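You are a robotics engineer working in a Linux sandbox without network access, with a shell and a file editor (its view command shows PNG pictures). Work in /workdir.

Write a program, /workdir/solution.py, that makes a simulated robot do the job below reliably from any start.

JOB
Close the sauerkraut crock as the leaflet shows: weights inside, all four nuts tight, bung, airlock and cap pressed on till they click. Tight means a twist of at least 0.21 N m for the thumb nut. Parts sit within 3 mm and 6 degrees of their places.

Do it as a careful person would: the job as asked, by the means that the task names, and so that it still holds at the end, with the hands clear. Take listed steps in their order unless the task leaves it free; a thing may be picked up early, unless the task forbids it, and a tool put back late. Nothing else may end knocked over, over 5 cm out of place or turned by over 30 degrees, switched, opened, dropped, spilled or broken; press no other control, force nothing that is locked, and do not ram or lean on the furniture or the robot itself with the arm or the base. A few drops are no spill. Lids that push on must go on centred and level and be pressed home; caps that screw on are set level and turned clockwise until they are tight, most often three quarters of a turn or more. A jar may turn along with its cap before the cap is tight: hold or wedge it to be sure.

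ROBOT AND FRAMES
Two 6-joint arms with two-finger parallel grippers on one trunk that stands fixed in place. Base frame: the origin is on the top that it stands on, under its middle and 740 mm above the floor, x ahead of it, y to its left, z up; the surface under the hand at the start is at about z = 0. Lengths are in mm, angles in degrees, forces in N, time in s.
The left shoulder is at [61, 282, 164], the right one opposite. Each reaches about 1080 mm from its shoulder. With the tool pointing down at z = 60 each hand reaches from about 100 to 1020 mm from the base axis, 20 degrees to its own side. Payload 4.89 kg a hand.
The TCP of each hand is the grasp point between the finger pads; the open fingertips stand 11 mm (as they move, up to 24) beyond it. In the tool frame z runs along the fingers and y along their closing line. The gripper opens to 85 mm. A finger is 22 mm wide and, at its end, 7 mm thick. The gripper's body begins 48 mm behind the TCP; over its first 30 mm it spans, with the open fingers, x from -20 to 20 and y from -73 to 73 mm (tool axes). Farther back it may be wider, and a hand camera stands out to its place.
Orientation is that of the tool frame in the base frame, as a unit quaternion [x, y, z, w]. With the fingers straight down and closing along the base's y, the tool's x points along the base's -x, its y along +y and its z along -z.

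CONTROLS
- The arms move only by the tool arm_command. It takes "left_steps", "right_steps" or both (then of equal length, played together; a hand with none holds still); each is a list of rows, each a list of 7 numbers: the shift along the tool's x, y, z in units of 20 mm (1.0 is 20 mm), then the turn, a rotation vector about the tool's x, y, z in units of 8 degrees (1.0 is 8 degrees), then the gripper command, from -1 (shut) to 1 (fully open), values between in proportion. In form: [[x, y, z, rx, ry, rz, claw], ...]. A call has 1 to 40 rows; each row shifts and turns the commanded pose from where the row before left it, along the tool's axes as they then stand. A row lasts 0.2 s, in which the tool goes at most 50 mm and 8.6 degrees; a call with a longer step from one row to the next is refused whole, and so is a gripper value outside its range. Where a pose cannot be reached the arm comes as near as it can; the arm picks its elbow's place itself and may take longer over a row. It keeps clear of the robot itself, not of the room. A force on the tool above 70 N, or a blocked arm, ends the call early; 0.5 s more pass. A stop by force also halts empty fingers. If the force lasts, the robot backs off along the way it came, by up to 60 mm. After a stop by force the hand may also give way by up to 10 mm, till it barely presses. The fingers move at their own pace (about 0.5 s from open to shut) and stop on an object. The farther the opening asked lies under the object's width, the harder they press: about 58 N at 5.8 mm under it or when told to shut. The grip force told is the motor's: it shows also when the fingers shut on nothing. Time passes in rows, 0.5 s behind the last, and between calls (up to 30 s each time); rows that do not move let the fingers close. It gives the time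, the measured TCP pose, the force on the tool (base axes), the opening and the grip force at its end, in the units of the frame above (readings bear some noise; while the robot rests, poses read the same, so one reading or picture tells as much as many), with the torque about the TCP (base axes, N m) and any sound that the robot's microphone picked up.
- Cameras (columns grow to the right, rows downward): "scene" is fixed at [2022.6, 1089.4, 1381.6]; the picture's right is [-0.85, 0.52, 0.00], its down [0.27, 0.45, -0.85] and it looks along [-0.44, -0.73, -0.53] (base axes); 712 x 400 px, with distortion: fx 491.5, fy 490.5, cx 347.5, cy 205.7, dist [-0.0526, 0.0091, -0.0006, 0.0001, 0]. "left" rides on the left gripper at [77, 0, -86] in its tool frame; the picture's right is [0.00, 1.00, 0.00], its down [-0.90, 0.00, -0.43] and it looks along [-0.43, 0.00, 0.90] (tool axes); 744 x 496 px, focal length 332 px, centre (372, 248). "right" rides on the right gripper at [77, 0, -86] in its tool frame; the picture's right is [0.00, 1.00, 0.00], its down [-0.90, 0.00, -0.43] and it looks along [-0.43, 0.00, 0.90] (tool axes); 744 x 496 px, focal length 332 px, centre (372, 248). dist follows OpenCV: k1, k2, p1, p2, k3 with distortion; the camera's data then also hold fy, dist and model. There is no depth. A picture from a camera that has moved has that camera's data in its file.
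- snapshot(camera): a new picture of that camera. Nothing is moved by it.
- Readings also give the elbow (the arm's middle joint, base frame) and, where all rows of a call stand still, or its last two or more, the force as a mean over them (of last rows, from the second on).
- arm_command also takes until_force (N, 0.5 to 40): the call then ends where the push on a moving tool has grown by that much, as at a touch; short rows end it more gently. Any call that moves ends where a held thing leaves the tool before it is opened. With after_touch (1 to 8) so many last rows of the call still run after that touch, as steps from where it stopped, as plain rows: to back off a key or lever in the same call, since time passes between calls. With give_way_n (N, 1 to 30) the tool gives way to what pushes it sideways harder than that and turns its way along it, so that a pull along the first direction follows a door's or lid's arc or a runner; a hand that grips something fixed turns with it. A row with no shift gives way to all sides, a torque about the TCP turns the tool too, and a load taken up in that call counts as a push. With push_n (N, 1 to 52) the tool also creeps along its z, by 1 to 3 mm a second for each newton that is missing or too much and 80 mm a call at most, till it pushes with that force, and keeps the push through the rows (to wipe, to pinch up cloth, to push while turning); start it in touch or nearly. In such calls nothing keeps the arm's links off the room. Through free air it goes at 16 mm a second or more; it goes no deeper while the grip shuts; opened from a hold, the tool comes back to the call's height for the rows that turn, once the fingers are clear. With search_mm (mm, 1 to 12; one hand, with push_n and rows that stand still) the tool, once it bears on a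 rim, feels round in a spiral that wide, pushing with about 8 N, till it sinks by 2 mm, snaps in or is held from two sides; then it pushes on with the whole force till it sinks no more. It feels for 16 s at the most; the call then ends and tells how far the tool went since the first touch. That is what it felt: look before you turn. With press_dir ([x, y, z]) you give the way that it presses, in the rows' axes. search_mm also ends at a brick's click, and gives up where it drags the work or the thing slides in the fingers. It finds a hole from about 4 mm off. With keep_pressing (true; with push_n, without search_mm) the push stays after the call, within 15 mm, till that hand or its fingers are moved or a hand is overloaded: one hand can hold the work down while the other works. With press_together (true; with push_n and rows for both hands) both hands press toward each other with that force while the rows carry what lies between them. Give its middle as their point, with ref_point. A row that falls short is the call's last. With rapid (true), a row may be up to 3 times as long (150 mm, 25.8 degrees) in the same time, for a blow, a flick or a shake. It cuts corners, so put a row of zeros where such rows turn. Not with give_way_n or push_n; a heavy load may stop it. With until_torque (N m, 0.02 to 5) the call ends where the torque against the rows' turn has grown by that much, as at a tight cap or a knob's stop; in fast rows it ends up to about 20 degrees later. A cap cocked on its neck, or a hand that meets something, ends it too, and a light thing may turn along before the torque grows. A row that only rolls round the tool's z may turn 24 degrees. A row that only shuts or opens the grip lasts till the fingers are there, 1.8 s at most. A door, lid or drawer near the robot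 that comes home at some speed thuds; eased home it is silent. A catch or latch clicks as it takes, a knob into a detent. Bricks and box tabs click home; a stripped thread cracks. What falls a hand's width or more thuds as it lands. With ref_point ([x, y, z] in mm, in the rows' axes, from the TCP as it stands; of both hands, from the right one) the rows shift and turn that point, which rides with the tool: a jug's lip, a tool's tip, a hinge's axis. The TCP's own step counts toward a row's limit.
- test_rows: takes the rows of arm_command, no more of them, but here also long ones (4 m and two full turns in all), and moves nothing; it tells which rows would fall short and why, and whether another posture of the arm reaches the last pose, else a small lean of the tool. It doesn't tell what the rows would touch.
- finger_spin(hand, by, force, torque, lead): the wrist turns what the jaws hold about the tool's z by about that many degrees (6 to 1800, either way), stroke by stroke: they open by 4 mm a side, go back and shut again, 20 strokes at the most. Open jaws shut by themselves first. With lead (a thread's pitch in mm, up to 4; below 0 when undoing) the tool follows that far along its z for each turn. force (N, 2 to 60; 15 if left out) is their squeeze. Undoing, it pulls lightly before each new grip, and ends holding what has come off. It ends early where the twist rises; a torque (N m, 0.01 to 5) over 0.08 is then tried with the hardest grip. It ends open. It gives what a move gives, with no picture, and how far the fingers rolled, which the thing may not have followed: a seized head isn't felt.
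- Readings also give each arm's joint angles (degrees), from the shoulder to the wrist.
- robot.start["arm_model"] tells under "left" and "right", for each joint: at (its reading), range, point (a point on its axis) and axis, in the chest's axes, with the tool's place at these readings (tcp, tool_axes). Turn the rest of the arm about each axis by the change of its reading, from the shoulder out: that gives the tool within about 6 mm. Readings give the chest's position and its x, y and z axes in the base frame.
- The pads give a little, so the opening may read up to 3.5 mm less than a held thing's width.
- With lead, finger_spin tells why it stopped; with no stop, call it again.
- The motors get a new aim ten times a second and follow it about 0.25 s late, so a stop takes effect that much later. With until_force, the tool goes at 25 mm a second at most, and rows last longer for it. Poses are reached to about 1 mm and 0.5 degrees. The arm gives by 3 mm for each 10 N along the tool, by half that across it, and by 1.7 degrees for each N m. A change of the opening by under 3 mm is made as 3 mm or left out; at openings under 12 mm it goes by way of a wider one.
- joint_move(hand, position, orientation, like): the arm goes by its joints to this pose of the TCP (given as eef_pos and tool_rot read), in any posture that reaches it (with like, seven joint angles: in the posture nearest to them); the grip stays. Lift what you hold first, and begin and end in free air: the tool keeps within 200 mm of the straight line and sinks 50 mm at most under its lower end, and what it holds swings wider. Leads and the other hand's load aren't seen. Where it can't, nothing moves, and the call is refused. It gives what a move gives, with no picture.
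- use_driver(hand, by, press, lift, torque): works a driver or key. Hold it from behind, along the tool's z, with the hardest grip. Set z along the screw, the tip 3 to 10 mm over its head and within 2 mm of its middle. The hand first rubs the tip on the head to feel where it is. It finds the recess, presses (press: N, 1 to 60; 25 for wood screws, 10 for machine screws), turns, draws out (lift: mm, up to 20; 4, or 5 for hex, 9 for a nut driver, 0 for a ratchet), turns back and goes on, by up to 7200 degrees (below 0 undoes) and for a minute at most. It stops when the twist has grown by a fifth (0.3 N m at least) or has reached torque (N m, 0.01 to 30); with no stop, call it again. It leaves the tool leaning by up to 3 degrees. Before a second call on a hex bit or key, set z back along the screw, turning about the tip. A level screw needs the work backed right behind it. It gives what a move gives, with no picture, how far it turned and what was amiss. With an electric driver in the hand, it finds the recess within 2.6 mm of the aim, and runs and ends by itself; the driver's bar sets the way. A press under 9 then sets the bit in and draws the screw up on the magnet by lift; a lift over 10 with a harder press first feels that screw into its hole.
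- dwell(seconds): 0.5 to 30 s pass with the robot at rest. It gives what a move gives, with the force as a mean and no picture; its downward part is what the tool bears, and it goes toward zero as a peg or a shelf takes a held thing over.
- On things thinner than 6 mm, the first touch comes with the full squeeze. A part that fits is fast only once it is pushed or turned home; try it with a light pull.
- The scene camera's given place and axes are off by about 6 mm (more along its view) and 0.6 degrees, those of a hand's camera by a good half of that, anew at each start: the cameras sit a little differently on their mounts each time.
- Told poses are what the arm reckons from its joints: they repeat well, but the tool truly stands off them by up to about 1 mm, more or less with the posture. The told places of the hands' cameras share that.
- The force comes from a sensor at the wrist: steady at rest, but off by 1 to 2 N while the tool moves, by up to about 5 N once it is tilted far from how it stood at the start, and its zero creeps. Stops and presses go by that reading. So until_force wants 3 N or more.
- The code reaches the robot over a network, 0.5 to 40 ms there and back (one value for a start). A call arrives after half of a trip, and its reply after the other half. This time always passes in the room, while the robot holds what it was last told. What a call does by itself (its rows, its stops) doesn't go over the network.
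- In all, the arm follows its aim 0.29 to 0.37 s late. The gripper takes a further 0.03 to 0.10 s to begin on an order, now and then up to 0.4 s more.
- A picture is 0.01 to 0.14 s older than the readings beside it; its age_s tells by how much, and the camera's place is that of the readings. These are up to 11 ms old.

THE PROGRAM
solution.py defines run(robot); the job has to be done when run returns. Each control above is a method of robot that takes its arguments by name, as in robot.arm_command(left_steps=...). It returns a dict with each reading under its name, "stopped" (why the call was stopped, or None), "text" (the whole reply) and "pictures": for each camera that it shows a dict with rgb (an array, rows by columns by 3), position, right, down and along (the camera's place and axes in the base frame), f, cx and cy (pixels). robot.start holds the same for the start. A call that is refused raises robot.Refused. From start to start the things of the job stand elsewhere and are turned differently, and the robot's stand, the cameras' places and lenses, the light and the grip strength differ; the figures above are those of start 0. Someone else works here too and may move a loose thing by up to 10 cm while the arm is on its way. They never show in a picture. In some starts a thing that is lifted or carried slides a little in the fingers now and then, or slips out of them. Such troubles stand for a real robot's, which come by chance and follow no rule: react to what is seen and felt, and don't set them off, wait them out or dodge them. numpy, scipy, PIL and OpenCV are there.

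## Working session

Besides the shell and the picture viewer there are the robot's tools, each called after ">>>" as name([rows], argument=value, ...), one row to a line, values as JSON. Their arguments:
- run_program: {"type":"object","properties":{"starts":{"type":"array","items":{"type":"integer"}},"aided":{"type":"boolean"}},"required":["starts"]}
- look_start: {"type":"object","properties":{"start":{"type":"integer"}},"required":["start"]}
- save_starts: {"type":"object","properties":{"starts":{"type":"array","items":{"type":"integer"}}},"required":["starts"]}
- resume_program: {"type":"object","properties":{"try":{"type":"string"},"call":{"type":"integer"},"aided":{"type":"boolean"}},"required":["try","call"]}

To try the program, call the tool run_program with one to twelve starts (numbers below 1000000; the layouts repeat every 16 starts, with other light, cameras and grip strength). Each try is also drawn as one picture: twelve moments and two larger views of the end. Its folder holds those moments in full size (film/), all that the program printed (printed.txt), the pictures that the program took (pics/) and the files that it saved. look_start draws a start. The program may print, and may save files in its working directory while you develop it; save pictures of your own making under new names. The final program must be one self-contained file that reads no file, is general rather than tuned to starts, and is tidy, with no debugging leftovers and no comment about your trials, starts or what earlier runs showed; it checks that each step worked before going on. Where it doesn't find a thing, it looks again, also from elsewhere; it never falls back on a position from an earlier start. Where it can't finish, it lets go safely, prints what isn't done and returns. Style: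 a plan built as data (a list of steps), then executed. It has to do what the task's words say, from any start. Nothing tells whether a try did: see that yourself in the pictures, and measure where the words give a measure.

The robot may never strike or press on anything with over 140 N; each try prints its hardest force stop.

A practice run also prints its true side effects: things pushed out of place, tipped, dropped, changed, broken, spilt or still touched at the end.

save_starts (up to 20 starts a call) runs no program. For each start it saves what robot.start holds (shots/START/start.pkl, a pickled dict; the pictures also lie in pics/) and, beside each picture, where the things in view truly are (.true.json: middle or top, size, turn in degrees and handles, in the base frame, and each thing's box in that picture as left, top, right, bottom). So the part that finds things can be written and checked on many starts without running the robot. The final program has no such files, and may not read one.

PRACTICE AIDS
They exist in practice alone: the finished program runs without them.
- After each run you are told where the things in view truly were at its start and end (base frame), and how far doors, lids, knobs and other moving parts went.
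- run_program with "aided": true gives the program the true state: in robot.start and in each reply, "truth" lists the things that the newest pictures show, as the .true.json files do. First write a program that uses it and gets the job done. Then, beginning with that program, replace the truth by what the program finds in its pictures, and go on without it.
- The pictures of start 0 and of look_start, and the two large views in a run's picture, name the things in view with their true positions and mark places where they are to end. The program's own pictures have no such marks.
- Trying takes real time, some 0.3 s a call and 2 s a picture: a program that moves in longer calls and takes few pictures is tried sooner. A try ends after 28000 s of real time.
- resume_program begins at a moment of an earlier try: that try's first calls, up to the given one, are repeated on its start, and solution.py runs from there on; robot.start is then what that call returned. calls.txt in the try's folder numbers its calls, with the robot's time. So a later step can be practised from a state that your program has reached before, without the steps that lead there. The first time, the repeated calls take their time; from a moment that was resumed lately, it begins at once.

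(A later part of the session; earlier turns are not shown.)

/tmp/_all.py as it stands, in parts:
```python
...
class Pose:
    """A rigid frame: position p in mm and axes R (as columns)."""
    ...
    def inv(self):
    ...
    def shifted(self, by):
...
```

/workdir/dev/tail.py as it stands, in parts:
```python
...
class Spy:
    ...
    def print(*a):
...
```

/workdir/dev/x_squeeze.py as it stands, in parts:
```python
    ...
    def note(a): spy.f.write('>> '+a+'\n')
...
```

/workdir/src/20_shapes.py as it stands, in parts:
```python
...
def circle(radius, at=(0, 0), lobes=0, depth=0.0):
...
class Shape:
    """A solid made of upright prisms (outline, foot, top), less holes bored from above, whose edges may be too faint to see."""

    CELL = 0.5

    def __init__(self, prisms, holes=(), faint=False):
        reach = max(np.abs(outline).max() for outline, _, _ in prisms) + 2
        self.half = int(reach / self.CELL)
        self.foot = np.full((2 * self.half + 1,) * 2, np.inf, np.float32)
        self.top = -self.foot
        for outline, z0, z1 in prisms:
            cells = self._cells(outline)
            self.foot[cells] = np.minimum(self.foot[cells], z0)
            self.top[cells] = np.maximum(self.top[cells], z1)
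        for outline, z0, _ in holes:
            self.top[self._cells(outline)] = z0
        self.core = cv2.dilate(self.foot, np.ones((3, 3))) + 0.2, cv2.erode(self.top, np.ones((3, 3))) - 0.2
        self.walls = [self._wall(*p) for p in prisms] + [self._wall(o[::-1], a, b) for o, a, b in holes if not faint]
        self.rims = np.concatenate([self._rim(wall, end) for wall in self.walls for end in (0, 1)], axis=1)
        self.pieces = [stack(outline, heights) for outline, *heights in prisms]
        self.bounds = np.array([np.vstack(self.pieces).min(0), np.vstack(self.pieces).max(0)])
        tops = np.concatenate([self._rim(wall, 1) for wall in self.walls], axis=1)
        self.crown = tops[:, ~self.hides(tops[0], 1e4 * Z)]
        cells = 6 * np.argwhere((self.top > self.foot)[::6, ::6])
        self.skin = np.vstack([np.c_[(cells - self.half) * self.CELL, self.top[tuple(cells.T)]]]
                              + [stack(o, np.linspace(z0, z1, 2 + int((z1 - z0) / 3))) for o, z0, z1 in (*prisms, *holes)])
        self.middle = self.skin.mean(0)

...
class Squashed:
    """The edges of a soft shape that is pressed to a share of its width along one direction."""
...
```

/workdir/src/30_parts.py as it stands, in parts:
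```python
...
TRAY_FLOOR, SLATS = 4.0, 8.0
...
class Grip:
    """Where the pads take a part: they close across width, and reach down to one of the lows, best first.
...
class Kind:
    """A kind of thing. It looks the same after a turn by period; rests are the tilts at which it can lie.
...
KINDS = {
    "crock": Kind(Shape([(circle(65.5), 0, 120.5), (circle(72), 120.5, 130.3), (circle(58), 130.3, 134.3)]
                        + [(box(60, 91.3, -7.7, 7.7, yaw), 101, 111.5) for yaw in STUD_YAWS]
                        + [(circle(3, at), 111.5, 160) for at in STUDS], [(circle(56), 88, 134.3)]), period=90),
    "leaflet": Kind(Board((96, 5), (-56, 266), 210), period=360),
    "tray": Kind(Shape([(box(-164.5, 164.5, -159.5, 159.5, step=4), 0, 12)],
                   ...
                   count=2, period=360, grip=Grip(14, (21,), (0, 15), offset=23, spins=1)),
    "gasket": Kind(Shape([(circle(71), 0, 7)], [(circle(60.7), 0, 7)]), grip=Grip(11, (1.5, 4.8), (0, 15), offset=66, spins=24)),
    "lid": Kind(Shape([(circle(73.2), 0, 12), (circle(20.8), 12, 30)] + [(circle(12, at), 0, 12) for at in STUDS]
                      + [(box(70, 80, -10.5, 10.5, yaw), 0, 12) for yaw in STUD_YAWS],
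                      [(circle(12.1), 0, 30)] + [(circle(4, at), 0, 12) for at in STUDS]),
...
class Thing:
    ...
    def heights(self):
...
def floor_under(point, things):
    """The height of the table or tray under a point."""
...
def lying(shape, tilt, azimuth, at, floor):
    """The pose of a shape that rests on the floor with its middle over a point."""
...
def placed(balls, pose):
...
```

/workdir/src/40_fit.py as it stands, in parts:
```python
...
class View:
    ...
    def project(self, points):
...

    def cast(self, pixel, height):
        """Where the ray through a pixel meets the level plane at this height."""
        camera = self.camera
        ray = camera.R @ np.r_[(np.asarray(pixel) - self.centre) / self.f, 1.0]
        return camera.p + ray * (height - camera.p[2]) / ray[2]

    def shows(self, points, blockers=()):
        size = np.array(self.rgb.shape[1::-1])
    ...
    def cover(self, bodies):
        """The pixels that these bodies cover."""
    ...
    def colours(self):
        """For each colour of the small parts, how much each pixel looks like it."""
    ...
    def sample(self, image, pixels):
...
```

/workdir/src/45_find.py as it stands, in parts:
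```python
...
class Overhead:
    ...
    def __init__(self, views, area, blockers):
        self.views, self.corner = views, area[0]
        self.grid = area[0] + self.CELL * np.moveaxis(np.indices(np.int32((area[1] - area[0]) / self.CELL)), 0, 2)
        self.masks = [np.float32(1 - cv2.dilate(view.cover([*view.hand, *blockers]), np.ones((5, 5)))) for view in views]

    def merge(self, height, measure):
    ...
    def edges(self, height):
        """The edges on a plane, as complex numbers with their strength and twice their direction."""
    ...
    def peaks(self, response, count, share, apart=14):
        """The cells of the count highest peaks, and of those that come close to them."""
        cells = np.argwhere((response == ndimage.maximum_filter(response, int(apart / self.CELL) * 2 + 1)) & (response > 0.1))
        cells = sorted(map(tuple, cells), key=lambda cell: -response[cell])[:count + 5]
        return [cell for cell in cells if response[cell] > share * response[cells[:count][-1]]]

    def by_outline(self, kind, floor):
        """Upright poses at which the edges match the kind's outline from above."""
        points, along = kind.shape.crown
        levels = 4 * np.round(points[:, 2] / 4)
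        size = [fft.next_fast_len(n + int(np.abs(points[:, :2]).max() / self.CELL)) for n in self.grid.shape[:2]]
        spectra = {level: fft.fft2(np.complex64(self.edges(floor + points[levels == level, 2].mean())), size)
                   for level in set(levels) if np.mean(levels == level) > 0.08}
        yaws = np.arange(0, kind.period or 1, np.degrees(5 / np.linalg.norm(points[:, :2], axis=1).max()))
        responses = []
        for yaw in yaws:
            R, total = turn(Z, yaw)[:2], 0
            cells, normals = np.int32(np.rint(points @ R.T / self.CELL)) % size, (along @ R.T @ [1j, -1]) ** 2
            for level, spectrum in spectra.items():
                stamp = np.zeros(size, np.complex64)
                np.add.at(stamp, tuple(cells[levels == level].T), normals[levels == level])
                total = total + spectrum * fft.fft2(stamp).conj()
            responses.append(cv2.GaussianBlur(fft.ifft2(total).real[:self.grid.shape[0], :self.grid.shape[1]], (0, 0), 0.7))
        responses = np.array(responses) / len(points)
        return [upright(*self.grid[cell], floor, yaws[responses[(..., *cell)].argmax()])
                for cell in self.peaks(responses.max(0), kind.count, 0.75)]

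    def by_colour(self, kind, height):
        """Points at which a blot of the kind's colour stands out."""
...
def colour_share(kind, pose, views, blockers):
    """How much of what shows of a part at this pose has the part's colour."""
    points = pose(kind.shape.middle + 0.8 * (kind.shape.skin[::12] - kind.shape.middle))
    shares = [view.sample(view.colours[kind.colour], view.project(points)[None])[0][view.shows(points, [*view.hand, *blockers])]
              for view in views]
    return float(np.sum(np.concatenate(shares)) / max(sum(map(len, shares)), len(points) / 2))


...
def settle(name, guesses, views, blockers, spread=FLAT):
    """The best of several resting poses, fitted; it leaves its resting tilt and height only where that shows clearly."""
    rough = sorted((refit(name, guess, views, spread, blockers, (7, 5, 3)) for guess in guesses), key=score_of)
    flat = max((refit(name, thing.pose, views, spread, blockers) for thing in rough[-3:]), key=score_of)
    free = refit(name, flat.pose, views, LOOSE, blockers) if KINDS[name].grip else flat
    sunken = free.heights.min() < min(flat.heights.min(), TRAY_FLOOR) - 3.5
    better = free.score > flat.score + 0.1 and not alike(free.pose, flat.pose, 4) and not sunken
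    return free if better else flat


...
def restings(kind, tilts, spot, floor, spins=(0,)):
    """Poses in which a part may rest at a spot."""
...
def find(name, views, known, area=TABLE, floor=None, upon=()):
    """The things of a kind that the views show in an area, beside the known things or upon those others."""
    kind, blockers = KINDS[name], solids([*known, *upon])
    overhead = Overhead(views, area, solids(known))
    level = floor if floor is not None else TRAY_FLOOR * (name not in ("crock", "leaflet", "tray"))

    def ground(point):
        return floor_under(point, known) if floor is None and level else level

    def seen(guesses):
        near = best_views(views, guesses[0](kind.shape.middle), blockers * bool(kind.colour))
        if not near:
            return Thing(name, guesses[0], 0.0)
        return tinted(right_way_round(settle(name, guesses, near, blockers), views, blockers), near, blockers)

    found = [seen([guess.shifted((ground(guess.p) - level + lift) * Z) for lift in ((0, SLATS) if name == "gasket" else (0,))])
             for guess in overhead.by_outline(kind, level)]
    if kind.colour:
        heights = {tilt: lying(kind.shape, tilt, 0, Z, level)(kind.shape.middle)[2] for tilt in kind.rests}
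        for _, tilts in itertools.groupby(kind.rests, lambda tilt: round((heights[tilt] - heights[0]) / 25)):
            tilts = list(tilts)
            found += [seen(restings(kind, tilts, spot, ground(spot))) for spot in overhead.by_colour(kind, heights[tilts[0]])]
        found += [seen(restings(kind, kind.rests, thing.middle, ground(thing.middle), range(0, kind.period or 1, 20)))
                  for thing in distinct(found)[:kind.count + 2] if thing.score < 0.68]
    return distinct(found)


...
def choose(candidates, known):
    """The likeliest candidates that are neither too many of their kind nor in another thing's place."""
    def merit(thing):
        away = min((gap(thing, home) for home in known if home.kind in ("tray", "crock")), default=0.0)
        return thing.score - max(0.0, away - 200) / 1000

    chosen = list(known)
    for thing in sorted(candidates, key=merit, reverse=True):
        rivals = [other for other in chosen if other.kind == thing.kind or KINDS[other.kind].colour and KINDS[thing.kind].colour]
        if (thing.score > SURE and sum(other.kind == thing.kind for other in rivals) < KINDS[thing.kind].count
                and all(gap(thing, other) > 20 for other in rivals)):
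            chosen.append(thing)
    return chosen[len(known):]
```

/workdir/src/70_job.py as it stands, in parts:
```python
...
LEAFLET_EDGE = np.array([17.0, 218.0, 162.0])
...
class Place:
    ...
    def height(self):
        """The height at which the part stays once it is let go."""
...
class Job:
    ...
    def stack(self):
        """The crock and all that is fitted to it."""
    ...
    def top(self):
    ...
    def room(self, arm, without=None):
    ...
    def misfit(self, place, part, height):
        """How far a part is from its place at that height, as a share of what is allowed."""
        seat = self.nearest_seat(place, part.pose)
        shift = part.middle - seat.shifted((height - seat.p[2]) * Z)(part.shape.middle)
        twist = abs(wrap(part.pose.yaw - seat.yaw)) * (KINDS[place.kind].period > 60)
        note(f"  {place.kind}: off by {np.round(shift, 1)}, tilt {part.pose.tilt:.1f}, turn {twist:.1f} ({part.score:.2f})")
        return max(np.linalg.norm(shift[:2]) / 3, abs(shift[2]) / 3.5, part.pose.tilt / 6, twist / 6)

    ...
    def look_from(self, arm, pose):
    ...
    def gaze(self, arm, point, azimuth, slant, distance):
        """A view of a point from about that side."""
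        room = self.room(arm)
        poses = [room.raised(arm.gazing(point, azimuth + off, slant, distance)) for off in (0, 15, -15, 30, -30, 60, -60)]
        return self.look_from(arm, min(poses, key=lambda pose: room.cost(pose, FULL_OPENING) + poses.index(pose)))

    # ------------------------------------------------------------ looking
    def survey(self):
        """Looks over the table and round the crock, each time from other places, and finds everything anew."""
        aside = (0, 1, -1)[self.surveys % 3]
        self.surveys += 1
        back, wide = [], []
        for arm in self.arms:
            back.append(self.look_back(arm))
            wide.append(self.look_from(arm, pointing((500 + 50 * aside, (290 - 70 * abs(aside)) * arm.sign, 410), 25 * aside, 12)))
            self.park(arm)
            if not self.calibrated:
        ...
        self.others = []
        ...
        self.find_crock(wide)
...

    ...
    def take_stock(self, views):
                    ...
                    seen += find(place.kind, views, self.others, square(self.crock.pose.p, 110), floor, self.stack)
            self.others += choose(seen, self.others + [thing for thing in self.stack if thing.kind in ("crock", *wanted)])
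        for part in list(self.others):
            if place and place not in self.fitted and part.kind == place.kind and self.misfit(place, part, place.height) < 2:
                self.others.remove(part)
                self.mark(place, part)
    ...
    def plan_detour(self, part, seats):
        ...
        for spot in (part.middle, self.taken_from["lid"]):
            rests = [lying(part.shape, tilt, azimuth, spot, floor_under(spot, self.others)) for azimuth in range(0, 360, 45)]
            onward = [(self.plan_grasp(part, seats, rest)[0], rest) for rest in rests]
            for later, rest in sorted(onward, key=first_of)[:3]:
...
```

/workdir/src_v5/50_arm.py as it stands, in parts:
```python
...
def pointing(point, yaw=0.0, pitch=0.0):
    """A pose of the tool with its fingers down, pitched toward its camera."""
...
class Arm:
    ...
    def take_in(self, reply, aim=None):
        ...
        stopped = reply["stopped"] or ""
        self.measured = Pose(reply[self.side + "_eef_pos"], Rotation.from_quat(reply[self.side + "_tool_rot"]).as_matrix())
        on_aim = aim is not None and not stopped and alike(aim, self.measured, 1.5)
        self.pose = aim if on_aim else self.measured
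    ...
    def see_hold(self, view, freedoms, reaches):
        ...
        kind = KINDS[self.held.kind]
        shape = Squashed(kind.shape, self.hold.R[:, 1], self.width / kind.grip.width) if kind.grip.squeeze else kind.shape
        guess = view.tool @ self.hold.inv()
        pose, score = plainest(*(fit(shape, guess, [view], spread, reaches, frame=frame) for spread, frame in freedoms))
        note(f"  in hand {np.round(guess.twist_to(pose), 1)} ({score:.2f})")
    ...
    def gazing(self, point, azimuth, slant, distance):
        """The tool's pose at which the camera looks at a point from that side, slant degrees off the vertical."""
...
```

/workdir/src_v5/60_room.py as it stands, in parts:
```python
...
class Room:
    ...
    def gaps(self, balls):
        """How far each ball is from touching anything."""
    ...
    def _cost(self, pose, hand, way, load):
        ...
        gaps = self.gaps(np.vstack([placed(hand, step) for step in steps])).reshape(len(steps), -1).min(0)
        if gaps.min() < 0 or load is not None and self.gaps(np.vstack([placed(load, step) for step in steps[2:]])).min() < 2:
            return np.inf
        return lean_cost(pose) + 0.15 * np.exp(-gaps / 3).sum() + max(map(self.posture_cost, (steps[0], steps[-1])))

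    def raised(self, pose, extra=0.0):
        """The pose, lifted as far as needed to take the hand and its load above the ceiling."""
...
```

```bash
cd /workdir; tail -n +271 src/70_job.py; cat src/80_plan.py; cat dev/tail.py
```

```text
                first, grasp = self.plan_grasp(part, poses)
                plans.append((first + later + DETOUR, grasp, poses))
        return min(plans, key=first_of)

    def fetch(self, place):
        """Takes a loose part for this place after a close look at it. One that lies badly is first laid better."""
        for _ in range(5):
            parts = [thing for thing in self.others if thing.kind == place.kind]
            if not parts:
                raise Setback(f"no {place.kind} is to be seen")
            part, seats = max(parts, key=lambda thing: thing.score + thing.pose.p[2] / 100), self.seats(place)
            plans = [(*self.plan_grasp(part, seats), seats)]
            if plans[0][0] > AWKWARD and KINDS[part.kind].colour:
                plans.append(self.plan_detour(part, seats))
            note(f"  costs {[round(float(plan[0]), 1) for plan in plans]}")
            _, grasp, goals = min(plans, key=first_of)
            if grasp is None:
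                raise Setback(f"the {place.kind} cannot be taken as it lies")
            self.failed.append(grasp)
            self.recognise(part, self.approach(grasp.arm, grasp.hover))
            self.failed.pop()
            _, grasp = best_grasp(self.room(grasp.arm, part), part, goals, self.failed, near=grasp)
            if grasp:
                arm = self.take(grasp)
                if goals is seats:
                    return arm
                self.set_down(arm, best_seat(self.room(arm), part.kind, arm.hold, goals)[1], Z)
        raise Setback(f"the {place.kind} keeps looking different")

    def take(self, grasp):
        """Grips a part, sees how it sits in the fingers and lifts it."""
        arm, part, grip = grasp.arm, grasp.part, KINDS[grasp.part.kind].grip
        self.grasp = grasp
        self.failed.append(grasp)
        arm.glide(grasp.hover)
        arm.grip(grip.opening)
        if arm.feel(grasp.pose, 5, shift=4) and np.linalg.norm(arm.pose.p - grasp.pose.p) > 2:
            raise Setback(f"the fingers met something on their way to the {part.kind}")
        arm.grip(grip.squeeze)
        if not arm.grips(part) or arm.width > grip.width + 3:
            arm.grip(grip.opening)
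            raise Setback(f"the fingers missed the {part.kind}")
        self.others.remove(part)
        self.taken_from.setdefault(part.kind, part.pose.p)
        view = arm.look()
        arm.held, arm.hold = part, part.pose.inv() @ view.tool
        arm.see_hold(view, [(FLAT, Pose()), (LOOSE, Pose())], REACHES)
        if arm.feel(grasp.pose.shifted(20 * grasp.way), 20):
            self.others.append(self.let_go(arm, grasp.way))
            raise Setback(f"the {part.kind} is stuck")
        self.failed.pop()
        arm.glide(grasp.hover, 10)
        return arm

    def let_go(self, arm, way=Z):
        """Opens the fingers a little and draws back; gives the part, with the pose at which it was left."""
        part, arm.held = arm.held, None
        part.pose = arm.measured @ arm.hold.inv()
        arm.grip(KINDS[part.kind].grip.opening)
        arm.glide(arm.pose.shifted(HOVER * way), 12)
        return part

    def set_down(self, arm, pose, way):
        """Brings a held part to a pose of the tool along a way, and lets go where it rests."""
        hover = pose.shifted(HOVER * way)
        if not alike(arm.pose, pose, 3):
            self.travel(arm, hover)
            if not arm.feel(hover, 5):
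                arm.feel(pose.shifted(-4 * Z), 4, shift=3)
        self.others.append(self.let_go(arm, way))

    def aim(self, arm, place):
        """Brings a held part over its place, sees how both stand, and gives the tool's pose for letting go."""
        part = arm.held
        cost, pose = best_seat(self.room(arm), part.kind, arm.hold, self.seats(place))
        if cost == np.inf:
            raise Setback(f"the {part.kind} cannot reach its place as it is held")
        hover = pose.shifted((self.top + 14 - (pose @ arm.hold.inv()).p[2]) * Z)
        self.travel(arm, hover.shifted(40 * Z - 35 * hover.R[:, 0]))
        views = [arm.look()]
        arm.glide(hover)
        views.append(arm.look())
        if not arm.see_hold(views[-1], [(SINKING, Pose()), (IN_HAND, arm.pose)], (12, *REACHES)):
            raise Setback(f"the {part.kind} sits badly in the fingers")
        for view in views:
            view.load = [(part.shape, view.tool @ arm.hold.inv())]
        self.track(place.base, views)
        held = arm.pose @ arm.hold.inv()
        goal = self.nearest_seat(place, held)
        arm.glide(goal.shifted((held.p[2] - goal.p[2]) * Z) @ arm.hold, 10)
        return goal @ arm.hold

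    def install(self, place):
        """Fetches a part, feels it into its place and lets go."""
        arm = self.fetch(place)
        for hand in self.arms:
            hand.clicked = False
        goal = self.aim(arm, place)
        lowest, highest = goal.shifted(-place.slack[0] * Z), goal.shifted(place.slack[1] * Z)
        touched = arm.feel(goal.shifted(8 * Z), 4, shift=3) or arm.feel(lowest, 4, shift=2)
        note(f"  touch at {arm.measured.p - goal.p}")
        if touched and place.close:
            arm.push(10)
        note(f"  pushed to {arm.measured.p[2] - goal.p[2]:.1f}")
        if touched and arm.measured.p[2] > highest.p[2] - 0.5:
            arm.push(10, search_mm=3)
            note(f"  searched to {arm.measured.p - goal.p}")
        if not touched or not lowest.p[2] < arm.measured.p[2] < highest.p[2]:
            raise Setback(f"the {place.kind} does not go to its place")
        self.mark(place, self.let_go(arm))

    def reach_down(self, place, low, opening):
        """Brings an empty, upright hand over a fitted part; gives its pose with the fingertips low mm up the part."""
        part = self.fitted[place]

        def poses():
            return [pointing(part.pose.p + (low + finger_reach(opening)) * Z, yaw) for yaw in range(0, 360, 30)]

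        options = [(room.cost(pose, opening) + (room.arm is not self.active), room.arm, index)
                   for room in (self.room(arm, part) for arm in self.arms) for index, pose in enumerate(poses())]
        cost, arm, index = min(options, key=first_of)
        if cost == np.inf:
            raise Setback(f"the {place.kind} is out of reach")
        self.track(place.kind if place.pad else place.base, self.approach(arm, poses()[index].shifted(45 * Z)))
        arm.glide(poses()[index].shifted(45 * Z))
        arm.grip(opening)
        return arm, poses()[index]

    def turn_nut(self, place, by, torque):
        """Screws a nut down by so many degrees at most; tells how far it went and whether it met the torque."""
        nut, grip = self.fitted[place], KINDS["nut"].grip
        arm, pose = self.reach_down(place, grip.lows[0], grip.opening)
        if arm.feel(pose, 5, shift=4) and arm.measured.p[2] > pose.p[2] + 3:
            raise Setback("the fingers met something on their way to the nut")
        rolled, met = arm.spin(by, torque)
        nut.pose.p[2] = max(place.seat.p[2], nut.pose.p[2] - rolled / 360)
        print(f"  nut turned by {rolled:.0f} degrees" + f", to {torque} N m" * met)
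        arm.grip(grip.opening + 4)
        arm.glide(arm.pose.shifted(HOVER * Z))
        return rolled, met

    def slide_leaflet(self, goal):
        """Pushes the leaflet along its length toward a point, with shut fingertips against its edge."""
        for _ in range(3):
            leaflet = self.leaflet
            by = leaflet.pose.inv()(goal)[1]
            arm = self.arms[int(by > 0)]
            first, last = (leaflet.pose @ pointing(LEAFLET_EDGE * [1, arm.sign, 1] + y * Y, 0, 40) for y in (14 * arm.sign, by))
            note(f"  slide by {by:.0f} costs {self.room(arm).cost(first, 0):.1f} {self.room(arm, leaflet).cost(last, 0):.1f}")
            if abs(by) < 10 or self.room(arm).cost(first, 0) + self.room(arm, leaflet).cost(last, 0) == np.inf:
                return
            self.travel(arm, first.shifted(HOVER * Z))
            arm.grip(0)
            if not arm.feel(first, 5):
                arm.feel(last, 15)
                arm.glide(arm.pose.shifted(14 * arm.sign * leaflet.pose.R[:, 1]))
            arm.glide(arm.pose.shifted(HOVER * (X + Z)))
            self.find_leaflet([self.look_back(arm)])

    def recover(self):
        """Lets go safely, and takes both hands out of the way."""
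        arm = self.active
        if arm and arm.held:
            self.set_down(arm, self.grasp.pose, self.grasp.way)
        if arm:
            arm.play([arm.pose.shifted(5 * Z)])
            self.park(arm)

    # ------------------------------------------------------------ the steps

    def make_room(self):
        """Slides the leaflet aside if it stands so close to a shoulder that the upper arm would sweep it along."""
        edges = self.leaflet.pose(self.leaflet.shape.points)
        left, right = (np.linalg.norm((edges - arm.chain.points[0])[:, :2], axis=1).min() for arm in self.arms)
        if min(left, right) < SHOULDER_SWEEP:
            shift = SHOULDER_SWEEP + 25 - min(left, right)
            self.slide_leaflet(self.leaflet.pose(np.copysign(shift, left - right) * Y))

    def restore_leaflet(self):
        self.slide_leaflet(self.leaflet_home.pose.p)
        if gap(self.leaflet, self.leaflet_home) > 45:
            raise Setback("the leaflet is not back in its place")

    def put(self, place):
        """Sets a part at its place, unless it is there, and sets it anew if it sits badly."""
        if place is not self.errand:
            self.errand, self.failed = place, []
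        for _ in range(3):
            if place not in self.fitted:
                self.install(place)
            seen, sits = self.inspect(place)
            if sits:
                return
            del self.fitted[place]
            if seen.score < CLEAR:
                break
            self.others.append(seen)
        raise Setback(f"the {place.kind} is not at its place")

    def start_nut(self, place):
        """Sets a nut on its stud and runs it most of the way down."""
        self.put(place)
        self.turn_nut(place, 360 * (self.fitted[place].pose.p[2] - place.seat.p[2] - 1.5), SNUG)

    def tighten(self, places):
        """Tightens the nuts crosswise, round after round, until none of them gives any more."""
        for _ in range(4):
            results = [self.turn_nut(place, 1400, TIGHT) for place in places]
            if all(met and rolled < 30 for rolled, met in results):
                break
        else:
            raise Setback("the nuts do not stay tight")
        for place in places:
            self.confirm(place)

    def press_on(self, place):
        """Sets a part at its place and presses it home with the fingertips, harder and harder till it clicks."""
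        self.put(place)
        if not self.clicked:
            arm, pose = self.reach_down(place, self.fitted[place].shape.bounds[1, 2], place.pad)
            if not arm.feel(pose.shifted(-8 * Z), 4, shift=3):
                raise Setback(f"the fingers missed the {place.kind}")
            note(f"  met it at {arm.measured.p[2] - pose.p[2]:.1f}")
            if arm.measured.p[2] > pose.p[2] + 6:
                del self.fitted[place]
                raise Setback(f"the {place.kind} stands too high to be pressed")
            for force in itertools.takewhile(lambda _: not self.clicked, PRESSES):
                arm.push(force)
            arm.play(line(arm.pose, pose.shifted(HOVER * Z), 20))
        self.confirm(place)
        print("  it clicked home" if self.clicked else f"  no click was heard, but it is home after {PRESSES[-1]} N")


# ---------------------------------------------------------------- the plan

WEIGHTS = [Place("weight", upright(0, 0, 88, yaw), "crock") for yaw in (0, 180)]
GASKET = Place("gasket", upright(0, 0, 130), "crock", rest=2.5, drop=2.5)
LID = Place("lid", upright(0, 0, 137), "crock")
NUTS = [Place("nut", Pose(stud + LID_TOP * Z), "lid", rest=6, slack=(4.5, 2.2), close=True) for stud in STUDS]
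BUNG = Place("bung", upright(0, 0, 154), "lid", rest=2.5, close=True, pad=12)
CUP = Place("cup", upright(0, 0, 157), "lid", rest=1, slack=(9, 4), close=True, pad=23)
FLOAT = Place("float", upright(0, 0, 195), "cup", rest=14.5, drop=14.5)
CAP = Place("cap", upright(0, 0, 223), "cup", rest=1.5, close=True, pad=16)

PLAN = [
    ("find the crock and its parts", Job.survey),
    ("slide the leaflet out of the arms' way", Job.make_room),
    *[(f"put weight {n} in the crock", Job.put, place) for n, place in enumerate(WEIGHTS, 1)],
    ("lay the gasket on the rim", Job.put, GASKET),
    ("set the lid over the studs", Job.put, LID),
    *[(f"start nut {n} on its stud", Job.start_nut, place) for n, place in enumerate(NUTS, 1)],
    ("tighten the four nuts", Job.tighten, NUTS),
    ("press the bung into the lid", Job.press_on, BUNG),
    ("press the airlock cup into the bung", Job.press_on, CUP),
    ("put the float in the cup", Job.put, FLOAT),
    ("press the cap onto the cup", Job.press_on, CAP),
    ("slide the leaflet back", Job.restore_leaflet),
]
ATTEMPTS = 5


def carry_out(job, name, action, *arguments):
    """Does one step, looking again after each setback; tells whether it got done."""
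    print(name)
    for attempt in range(ATTEMPTS):
        try:
            if attempt:
                job.recover()
                if action is not Job.survey:
                    job.survey()
            action(job, *arguments)
            return True
        except Setback as setback:
            print(f"  setback: {setback}")
    return False


def run(robot):
    job = Job(robot)
    undone = list(itertools.dropwhile(lambda step: carry_out(job, *step), PLAN))
    with contextlib.suppress(Setback):
        job.recover()
    print("NOT DONE: " + "; ".join(name for name, *_ in undone) if undone else "The crock is closed.")


# ---- dev tail
import pickle, time, traceback, os
np.set_printoptions(suppress=True,precision=1,linewidth=200)
PLACES=[*WEIGHTS,GASKET,LID,*NUTS,BUNG,CUP,FLOAT,CAP]
class Spy:
    def __init__(s,robot,n=0):
        s.r,s.start,s.Refused,s.n,s.f,s.truth,s.t=robot,robot.start,robot.Refused,n,open('trace.txt','w'),{},0
        s.views=[]; s.note(robot.start)
    def note(s,r):
        for t in r.get('truth') or []:
            L=s.truth.setdefault(t['name'],[]); key=(tuple(t['centre']),t.get('tilt'))
            if not any(np.abs(np.array(c)-t['centre']).max()<1.5 and abs((ti or 0)-(t.get('tilt') or 0))<2 for c,ti in L):
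                L.append(key); s.f.write(f"      T {t['name']} {t['centre']} yaw {t.get('yaw')} tilt {t.get('tilt')} z {t.get('foot_top_z')}\n")
    def __getattr__(s,name):
        def call(**kw):
            r=getattr(s.r,name)(**kw); s.n+=1; s.t=r.get('time',s.t)
            side='left' if 'left_steps' in kw or 'left' in (kw.get('hand'),kw.get('camera')) else 'right'
            opts={k:(len(v) if k.endswith('steps') else v) for k,v in kw.items() if k not in('hand','press_dir')}
            extra=[l for l in r['text'].split('\n') if l.strip() and not l.startswith(('left','right','chest','time','truth'))]
            if name=='snapshot': s.f.write(f"{s.n} snap {side}\n")
            else: s.f.write(f"{s.n} t={s.t} {name[:6]} {opts} p={r[side+'_eef_pos']} w={r[side+'_width']} g={r[side+'_gripper_force']} F={r[side+'_ft_force']} {' | '.join(extra)[:170]}\n")
            s.note(r); s.f.flush()
            return r
        return call
def pk(p): return (p.p,p.R)
def dump(job):
    return dict(arms=[dict(mount=pk(a.mount),camera=pk(a.camera),parked=a.parked,opening=a.opening) for a in job.arms],
        start={k:job.arms[0].robot.start0[k] for k in ('arm_model','chest position','chest axes')},
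        active=job.arms.index(job.active) if job.active else None,surveys=job.surveys,calibrated=job.calibrated,taken=job.taken_from,home=job.leaflet_home and pk(job.leaflet_home.pose),
        crock=job.crock and pk(job.crock.pose),others=[(t.kind,pk(t.pose),t.score) for t in job.others],
        fitted=[(PLACES.index(p),pk(t.pose)) for p,t in job.fitted.items()])
def restore(spy,d):
    st=dict(spy.start); st.update(d['start']); st['pictures']={s:spy.snapshot(camera=s)['pictures'][s] for s in ('left','right')}
    spy.start=spy.start0=st; job=Job(spy)
    for a,e in zip(job.arms,d['arms']): a.mount,a.camera,a.parked,a.opening=Pose(*e['mount']),Pose(*e['camera']),e['parked'],e['opening']
    job.active=None if d['active'] is None else job.arms[d['active']]; job.surveys,job.calibrated=d['surveys'],d['calibrated']
    job.crock=Thing('crock',Pose(*d['crock'])); job.others=[Thing(k,Pose(*p),sc) for k,p,sc in d['others']]
    job.fitted={PLACES[i]:Thing(PLACES[i].kind,Pose(*p)) for i,p in d['fitted']}
    job.taken_from=d.get('taken') or {'lid':[p[0] for k,p,sc in pickle.load(open(RESUME[0],'rb'))[1][1]['others'] if k=='lid'][0]}
    job.leaflet=[t for t in job.others if t.kind=='leaflet'][0]; job.leaflet_home=Thing('leaflet',Pose(*d['home'])) if d.get('home') else job.leaflet
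    return job
_look=Arm.look
def look(arm):
    v=_look(arm); arm.robot.views.append((arm.robot.n,arm.side,pk(v.told),pk(v.mount),pk(v.tool),v.width,arm.held and (arm.held.kind,pk(arm.hold)))); return v
Arm.look=look
_print=print
def run(robot):
    global print,note
    first=0; T0=time.time()
    if RESUME:
        S=pickle.load(open(RESUME[0],'rb')); first=RESUME[1]; n,d=S[first]
        spy=Spy(robot,n); job=restore(spy,d)
    else:
        spy=Spy(robot); spy.start0=spy.start; job=Job(spy)
    def print(*a):
        if any(k in str(a[0]) for k in ('setback','Trace','OK','FAILED')): _print(f'[{spy.n}]',str(a[0])[-500:],*a[1:])
        spy.f.write('>> '+' '.join(map(str,a))+'\n')
    def note(a): spy.f.write('>> '+a+'\n')
    S={}; ok=True
    try:
        for i,step in list(enumerate(PLAN))[first:STOP]:
            S[i]=(spy.n,dump(job)); pickle.dump(S,open('state.pkl','wb'))
            spy.f.write(f'==== step {i} at call {spy.n}\n')
            ok=carry_out(job,*step)
            if i==0:
                spy.f.write(str([Pose().twist_to(a.mount) for a in job.arms])+'\n')
                for t in job.stack+job.others: spy.f.write(f'   S {t.kind} {t.pose(t.shape.bounds.mean(0)) if t.kind!="leaflet" else t.pose.p} yaw {t.pose.yaw:.0f} tilt {t.pose.tilt:.0f} {t.score:.2f}\n')
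            if not ok: break
        S[i+1]=(spy.n,dump(job)); pickle.dump(S,open('state.pkl','wb'))
        job.recover()
    except Exception:
        print(traceback.format_exc()); ok=False
    pickle.dump(spy.views,open('views.pkl','wb'))
    print('OK' if ok else 'FAILED',f'sim {spy.t:.0f} real {time.time()-T0:.0f} calls {spy.n}')
```

```bash
cd /workdir; cp -r src src_v6; awk 'length>120 {print FILENAME":"FNR": "length}' src/*.py; python3 - <<'E'
import ast,re,glob
code=''.join(open(f).read() for f in sorted(glob.glob('/workdir/src/*.py')))
code=''.join(l for l in code.splitlines(True) if not l.lstrip().startswith('note('))
t=ast.parse(code)
names=set()
for n in ast.walk(t):
    if isinstance(n,(ast.FunctionDef,ast.ClassDef)): names.add(n.name)
    if isinstance(n,ast.Name) and isinstance(n.ctx,ast.Store): names.add(n.id)
    if isinstance(n,ast.Attribute) and isinstance(n.ctx,ast.Store): names.add(n.attr)
    if isinstance(n,ast.arg): names.add(n.arg)
    if isinstance(n,ast.alias): names.add((n.asname or n.name))
for n in sorted(names):
    if len(re.findall(r'\b'+re.escape(n)+r'\b',code))<2: print('unused',n)
E
cat dev/x_mischief.py; cat dev/bench_all.py
```

```text
src/20_shapes.py:32: 128
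src/20_shapes.py:56: 123
src/30_parts.py:61: 129
src/45_find.py:16: 121
src/45_find.py:44: 126
src/45_find.py:64: 124
src/45_find.py:87: 128
src/45_find.py:105: 121
src/45_find.py:173: 127
src/45_find.py:179: 126
src/45_find.py:202: 129
src/50_arm.py:120: 123
src/50_arm.py:193: 122
src/60_room.py:50: 125
src/70_job.py:85: 124
src/70_job.py:148: 122
src/70_job.py:160: 131
src/70_job.py:218: 122
src/70_job.py:220: 125
src/70_job.py:267: 125
src/70_job.py:418: 128
src/70_job.py:419: 126
unused __call__
unused cast
unused run

def mischief(job,kind,tilt,height,rng):
    parts=[t for t in job.others if t.kind==kind and not getattr(t,'done',0)]
    if not parts: return
    part=parts[rng.integers(len(parts))]; part.done=1
    tray=max((t for t in job.others if t.kind=='tray'),key=lambda t:t.pose.p[1])
    spots=[tray.pose([*rng.uniform(-95,95,2),0]) for _ in range(30)]
    spot=max(spots,key=lambda s:min(np.linalg.norm((t.middle-s)[:2]) for t in job.others if t.kind!='tray' and t is not part))
    poses=[lying(part.shape,tilt,az,spot,4+height)@upright(0,0,0,yaw) for az in range(0,360,45) for yaw in range(0,360,15)]
    cost,g=job.plan_grasp(part,poses); note(f'MISCHIEF {kind} {tilt} from {height} cost {cost:.0f}')
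    if g is None or cost>60: return
    job.recognise(part,job.approach(g.arm,g.hover))
    _,g=best_grasp(job.room(g.arm,part),part,poses,near=g)
    if not g: return
    arm=job.take(g); cost,pose=best_seat(job.room(arm),kind,arm.hold,poses)
    job.travel(arm,pose.shifted(HOVER*Z)); arm.glide(pose); t=job.let_go(arm); t.done=1
    t.pose=t.pose.shifted(-height*Z); job.others.append(t); arm.look()
def all_mischief(job):
    rng=np.random.default_rng(int(abs(job.arms[0].robot.start0['pictures']['left']['rgb'].sum()))%1000)
    for kind,tilt,h in (('nut',125,60),('nut',rng.choice([60,90]),rng.choice([30,90])),('bung',rng.choice([90,125]),60),('float',rng.choice([90,125]),30),('cap',125,60)):
        try: mischief(job,kind,tilt,h,rng)
        except Setback as e: print('mischief setback',e); job.recover()
    job.recover(); job.errand=None; job.survey()
    for t in job.others:
        if KINDS[t.kind].colour: note(f'   S {t.kind} {t.pose(t.shape.bounds.mean(0))} tilt {t.pose.tilt:.0f} {t.score:.2f}')
PLAN=[PLAN[0],PLAN[1],PLAN[4],PLAN[5],('mischief',all_mischief),*[(f'nut {i}',Job.put,p) for i,p in enumerate(NUTS)],*PLAN[11:15]]
ATTEMPTS=3
_carry=carry_out
def carry_out(job,name,*a):
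    ok=_carry(job,name,*a)
    if not ok:
        print('FAILED step',name)
        with contextlib.suppress(Setback): job.recover()
    return ok or name.startswith(('nut','put the float'))
"""all surveys and recognitions of runs against the truth in the trace. env PATCH = code"""
import sys; sys.path.insert(0,'/workdir/dev')
from data import *
import re,ast,time
exec(os.environ.get('PATCH',''))
MODE=sys.argv[1]; ONLY=os.environ.get('ONLY','cap,float,nut,cup,bung').split(',')
def events(run):
    truth=[];snaps=[];step=0;pend=None;name=''
    for l in open(f'/workdir/runs/{run}/trace.txt'):
        m=re.match(r'==== step (\d+)',l)
        if m: step=int(m[1])
        if l.startswith('>> ') and l[3]!=' ': name=l
        m=re.match(r'\s+T (.*?) (\[.*?\]) yaw (\S+) tilt (\S+)',l)
        if m and m[1] in NAME: truth.append((NAME[m[1]],np.array(ast.literal_eval(m[2])),float(m[4]) if m[4]!='None' else 0))
        if pend and len(snaps)>=pend[0]+6 and not re.match(r'\s+T|\d+ snap',l):
            yield 'survey',step,[snaps[pend[0]-3],snaps[pend[0]-1]]+snaps[pend[0]:pend[0]+6],list(truth),None; pend=None
        m=re.match(r'(\d+) snap (\w+)',l)
        if m: snaps.append(int(m[1]))
        if l.startswith('>>   leaflet') and 'leaflet' not in name: pend=[len(snaps)]
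        if l.startswith('>>   recognised'):
            kind=next((k for k,w in (('weight','weight'),('gasket','gasket'),('cup','airlock cup'),('float','float'),('cap','cap'),('bung','bung'),('nut','nut'),('lid','lid')) if w in name),None)
            yield 'rec',step,snaps[-2:],list(truth),kind
def judge(t,truth):
    c=t.pose(t.shape.bounds.mean(0)); T=[x for x in truth if x[0]==t.kind]
    e,tilt=min(((np.linalg.norm(c-p)+1e-3*-i,ti) for i,(k,p,ti) in enumerate(T)),default=(99,0))
    return e,tilt,e>4.5 or abs(tilt-t.pose.tilt)>12
for run in sys.argv[2:]:
    V=run_views(run)
    for what,step,sn,truth,kind in events(run):
        if what!=MODE or any(n not in V for n in sn): continue
        job=job_of(run,max(step,1)); views=[V[n]() for n in sn]; t0=time.time()
        if what=='survey':
            for v in views[2:]: v.mount=job.arms[v.side=='right'].mount
            job.others=[t for t in job.others if t.kind=='leaflet' or t.kind not in ONLY and not KINDS[t.kind].colour]
            job.take_stock(views); out=[]
            for t in job.others:
                if t.kind in ONLY:
                    e,tilt,bad=judge(t,truth)
                    if bad or t.score<0.45 or (tilt>5 and t.kind!='cup'): out.append(f'{"BAD "*int(bad)}{t.kind} e={e:.0f} tilt {t.pose.tilt:.0f}/{tilt:.0f} s={t.score:.2f}')
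            miss=[k for k in ONLY if sum(t.kind==k for t in job.others+job.stack)<KINDS[k].count]
            print(run[4:],sn[0],f'{time.time()-t0:.0f}s',out,'MISSING '*bool(miss)+' '.join(miss),flush=True)
        elif kind in ONLY:
            at=views[1].tool(70*Z); parts=[t for t in job.others if t.kind==kind]
            if not parts: continue
            part=min(parts,key=lambda t:np.linalg.norm(t.middle-at)); known=[t for t in job.stack+job.others if t is not part]
            was=part.middle; nt=judge(part,truth)[0]; known=[t for t in job.stack+job.others if t is not part]; u=settle(kind,[part.pose],views,solids(known)).score
            if np.linalg.norm(was-at)>70: continue
            try: job.recognise(part,views)
            except Setback: print(run[4:],sn[0],kind,f'LOST unmoved {u:.2f}'); continue
            seen=part; e,tilt,bad=judge(seen,truth); mv=np.linalg.norm(seen.middle-was)
            if bad or u<0.5 or mv>8: print(run[4:],sn[0],f'{"BAD "*int(bad)}{kind} e={e:.0f} tilt {seen.pose.tilt:.0f}/{tilt:.0f} unmoved {u:.2f} s={seen.score:.2f} moved {mv:.0f} t {time.time()-t0:.0f}',flush=True)
```

```bash
cd /workdir; cat dev/ed.py; grep -n "\.cast(" src/*.py dev/*.py | head; cat > /tmp/e1.py <<'E'
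import sys; sys.path.insert(0,'/workdir/dev')
from ed import sub
import os; os.chdir('/workdir/src')
def S(f,a,b):
    s=open(f).read(); assert s.count(a)==1,(f,a,s.count(a)); open(f,'w').write(s.replace(a,b))
S('20_shapes.py','''    """A solid made of upright prisms (outline, foot, top), less holes bored from above, whose edges may be too faint to see."""''',
'''    """A solid made of upright prisms (outline, foot, top), less holes bored from above; faint holes show no edges."""''')
S('20_shapes.py','''        self.skin = np.vstack([np.c_[(cells - self.half) * self.CELL, self.top[tuple(cells.T)]]]
                              + [stack(o, np.linspace(z0, z1, 2 + int((z1 - z0) / 3))) for o, z0, z1 in (*prisms, *holes)])
''','''        sides = [stack(o, np.linspace(z0, z1, 2 + int((z1 - z0) / 3))) for o, z0, z1 in (*prisms, *holes)]
        self.skin = np.vstack([np.c_[(cells - self.half) * self.CELL, self.top[tuple(cells.T)]], *sides])
''')
S('30_parts.py','''    "gasket": Kind(Shape([(circle(71), 0, 7)], [(circle(60.7), 0, 7)]), grip=Grip(11, (1.5, 4.8), (0, 15), offset=66, spins=24)),
''','''    "gasket": Kind(Shape([(circle(71), 0, 7)], [(circle(60.7), 0, 7)]),
                   grip=Grip(11, (1.5, 4.8), (0, 15), offset=66, spins=24)),
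''')
S('40_fit.py','''    def cast(self, pixel, height):
        """Where the ray through a pixel meets the level plane at this height."""
        camera = self.camera
        ray = camera.R @ np.r_[(np.asarray(pixel) - self.centre) / self.f, 1.0]
        return camera.p + ray * (height - camera.p[2]) / ray[2]

''','')
S('45_find.py','''        self.masks = [np.float32(1 - cv2.dilate(view.cover([*view.hand, *blockers]), np.ones((5, 5)))) for view in views]
''','''        covers = [view.cover([*view.hand, *blockers]) for view in views]
        self.masks = [np.float32(1 - cv2.dilate(cover, np.ones((5, 5)))) for cover in covers]
''')
S('45_find.py','''        cells = np.argwhere((response == ndimage.maximum_filter(response, int(apart / self.CELL) * 2 + 1)) & (response > 0.1))
''','''        highest = ndimage.maximum_filter(response, int(apart / self.CELL) * 2 + 1)
        cells = np.argwhere((response == highest) & (response > 0.1))
''')
S('45_find.py','''            responses.append(cv2.GaussianBlur(fft.ifft2(total).real[:self.grid.shape[0], :self.grid.shape[1]], (0, 0), 0.7))
''','''            response = fft.ifft2(total).real[:self.grid.shape[0], :self.grid.shape[1]]
            responses.append(cv2.GaussianBlur(response, (0, 0), 0.7))
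''')
S('45_find.py','''    shares = [view.sample(view.colours[kind.colour], view.project(points)[None])[0][view.shows(points, [*view.hand, *blockers])]
              for view in views]
    return float(np.sum(np.concatenate(shares)) / max(sum(map(len, shares)), len(points) / 2))
''','''    shares = np.concatenate([view.sample(view.colours[kind.colour], view.project(points)[None])[0]
                             [view.shows(points, [*view.hand, *blockers])] for view in views])
    return float(shares.sum() / max(len(shares), len(points) / 2))
''')
S('45_find.py','''    """The best of several resting poses, fitted; it leaves its resting tilt and height only where that shows clearly."""''',
'''    """The best of several resting poses, fitted; it leaves their tilt and height only where that shows clearly."""''')
S('45_find.py','''    found = [seen([guess.shifted((ground(guess.p) - level + lift) * Z) for lift in ((0, SLATS) if name == "gasket" else (0,))])
''','''    lifts = (0, SLATS) if name == "gasket" else (0,)
    found = [seen([guess.shifted((ground(guess.p) - level + lift) * Z) for lift in lifts])
''')
S('45_find.py','''            found += [seen(restings(kind, tilts, spot, ground(spot))) for spot in overhead.by_colour(kind, heights[tilts[0]])]
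''','''            spots = overhead.by_colour(kind, heights[tilts[0]])
            found += [seen(restings(kind, tilts, spot, ground(spot))) for spot in spots]
''')
S('45_find.py','''        rivals = [other for other in chosen if other.kind == thing.kind or KINDS[other.kind].colour and KINDS[thing.kind].colour]
''','''        rivals = [other for other in chosen
                  if other.kind == thing.kind or KINDS[other.kind].colour and KINDS[thing.kind].colour]
''')
S('50_arm.py','''        self.measured = Pose(reply[self.side + "_eef_pos"], Rotation.from_quat(reply[self.side + "_tool_rot"]).as_matrix())
''','''        axes = Rotation.from_quat(reply[self.side + "_tool_rot"]).as_matrix()
        self.measured = Pose(reply[self.side + "_eef_pos"], axes)
''')
S('50_arm.py','''        shape = Squashed(kind.shape, self.hold.R[:, 1], self.width / kind.grip.width) if kind.grip.squeeze else kind.shape
        guess = view.tool @ self.hold.inv()
''','''        shape, guess = kind.shape, view.tool @ self.hold.inv()
        if kind.grip.squeeze:
            shape = Squashed(shape, self.hold.R[:, 1], self.width / kind.grip.width)
''')
S('60_room.py','''        if gaps.min() < 0 or load is not None and self.gaps(np.vstack([placed(load, step) for step in steps[2:]])).min() < 2:
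            return np.inf
''','''        if gaps.min() < 0:
            return np.inf
        if load is not None and self.gaps(np.vstack([placed(load, step) for step in steps[2:]])).min() < 2:
            return np.inf
''')
S('70_job.py','''        return max(np.linalg.norm(shift[:2]) / 3,''','''        return max(np.linalg.norm(shift[:2]) / 3,''')
S('70_job.py','''        poses = [room.raised(arm.gazing(point, azimuth + off, slant, distance)) for off in (0, 15, -15, 30, -30, 60, -60)]
''','''        poses = [room.raised(arm.gazing(point, azimuth + off, slant, distance))
                 for off in (0, 15, -15, 30, -30, 60, -60)]
''')
S('70_job.py','''            wide.append(self.look_from(arm, pointing((500 + 50 * aside, (290 - 70 * abs(aside)) * arm.sign, 410), 25 * aside, 12)))
''','''            above = 500 + 50 * aside, (290 - 70 * abs(aside)) * arm.sign, 410
            wide.append(self.look_from(arm, pointing(above, 25 * aside, 12)))
''')
S('70_job.py','''            self.others += choose(seen, self.others + [thing for thing in self.stack if thing.kind in ("crock", *wanted)])
        for part in list(self.others):
            if place and place not in self.fitted and part.kind == place.kind and self.misfit(place, part, place.height) < 2:
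''','''            rivals = [thing for thing in self.stack if thing.kind in ("crock", *wanted)]
            self.others += choose(seen, self.others + rivals)
        for part in [thing for thing in self.others if place and thing.kind == place.kind]:
            if place not in self.fitted and self.misfit(place, part, place.height) < 2:
''')
S('70_job.py','''            rests = [lying(part.shape, tilt, azimuth, spot, floor_under(spot, self.others)) for azimuth in range(0, 360, 45)]
''','''            floor = floor_under(spot, self.others)
            rests = [lying(part.shape, tilt, azimuth, spot, floor) for azimuth in range(0, 360, 45)]
''')
S('70_job.py','''            first, last = (leaflet.pose @ pointing(LEAFLET_EDGE * [1, arm.sign, 1] + y * Y, 0, 40) for y in (14 * arm.sign, by))
''','''            edge = LEAFLET_EDGE * [1, arm.sign, 1]
            first, last = (leaflet.pose @ pointing(edge + y * Y, 0, 40) for y in (14 * arm.sign, by))
''')
E
python3 /tmp/e1.py; awk 'length>120 && !/note\(/ {print FILENAME":"FNR": "length": "$0}' src/*.py
```

```text
def sub(f,a,b,n=1):
    f='/workdir/src/'+f; s=open(f).read(); assert s.count(a)==n,(f,a,s.count(a)); open(f,'w').write(s.replace(a,b))
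```

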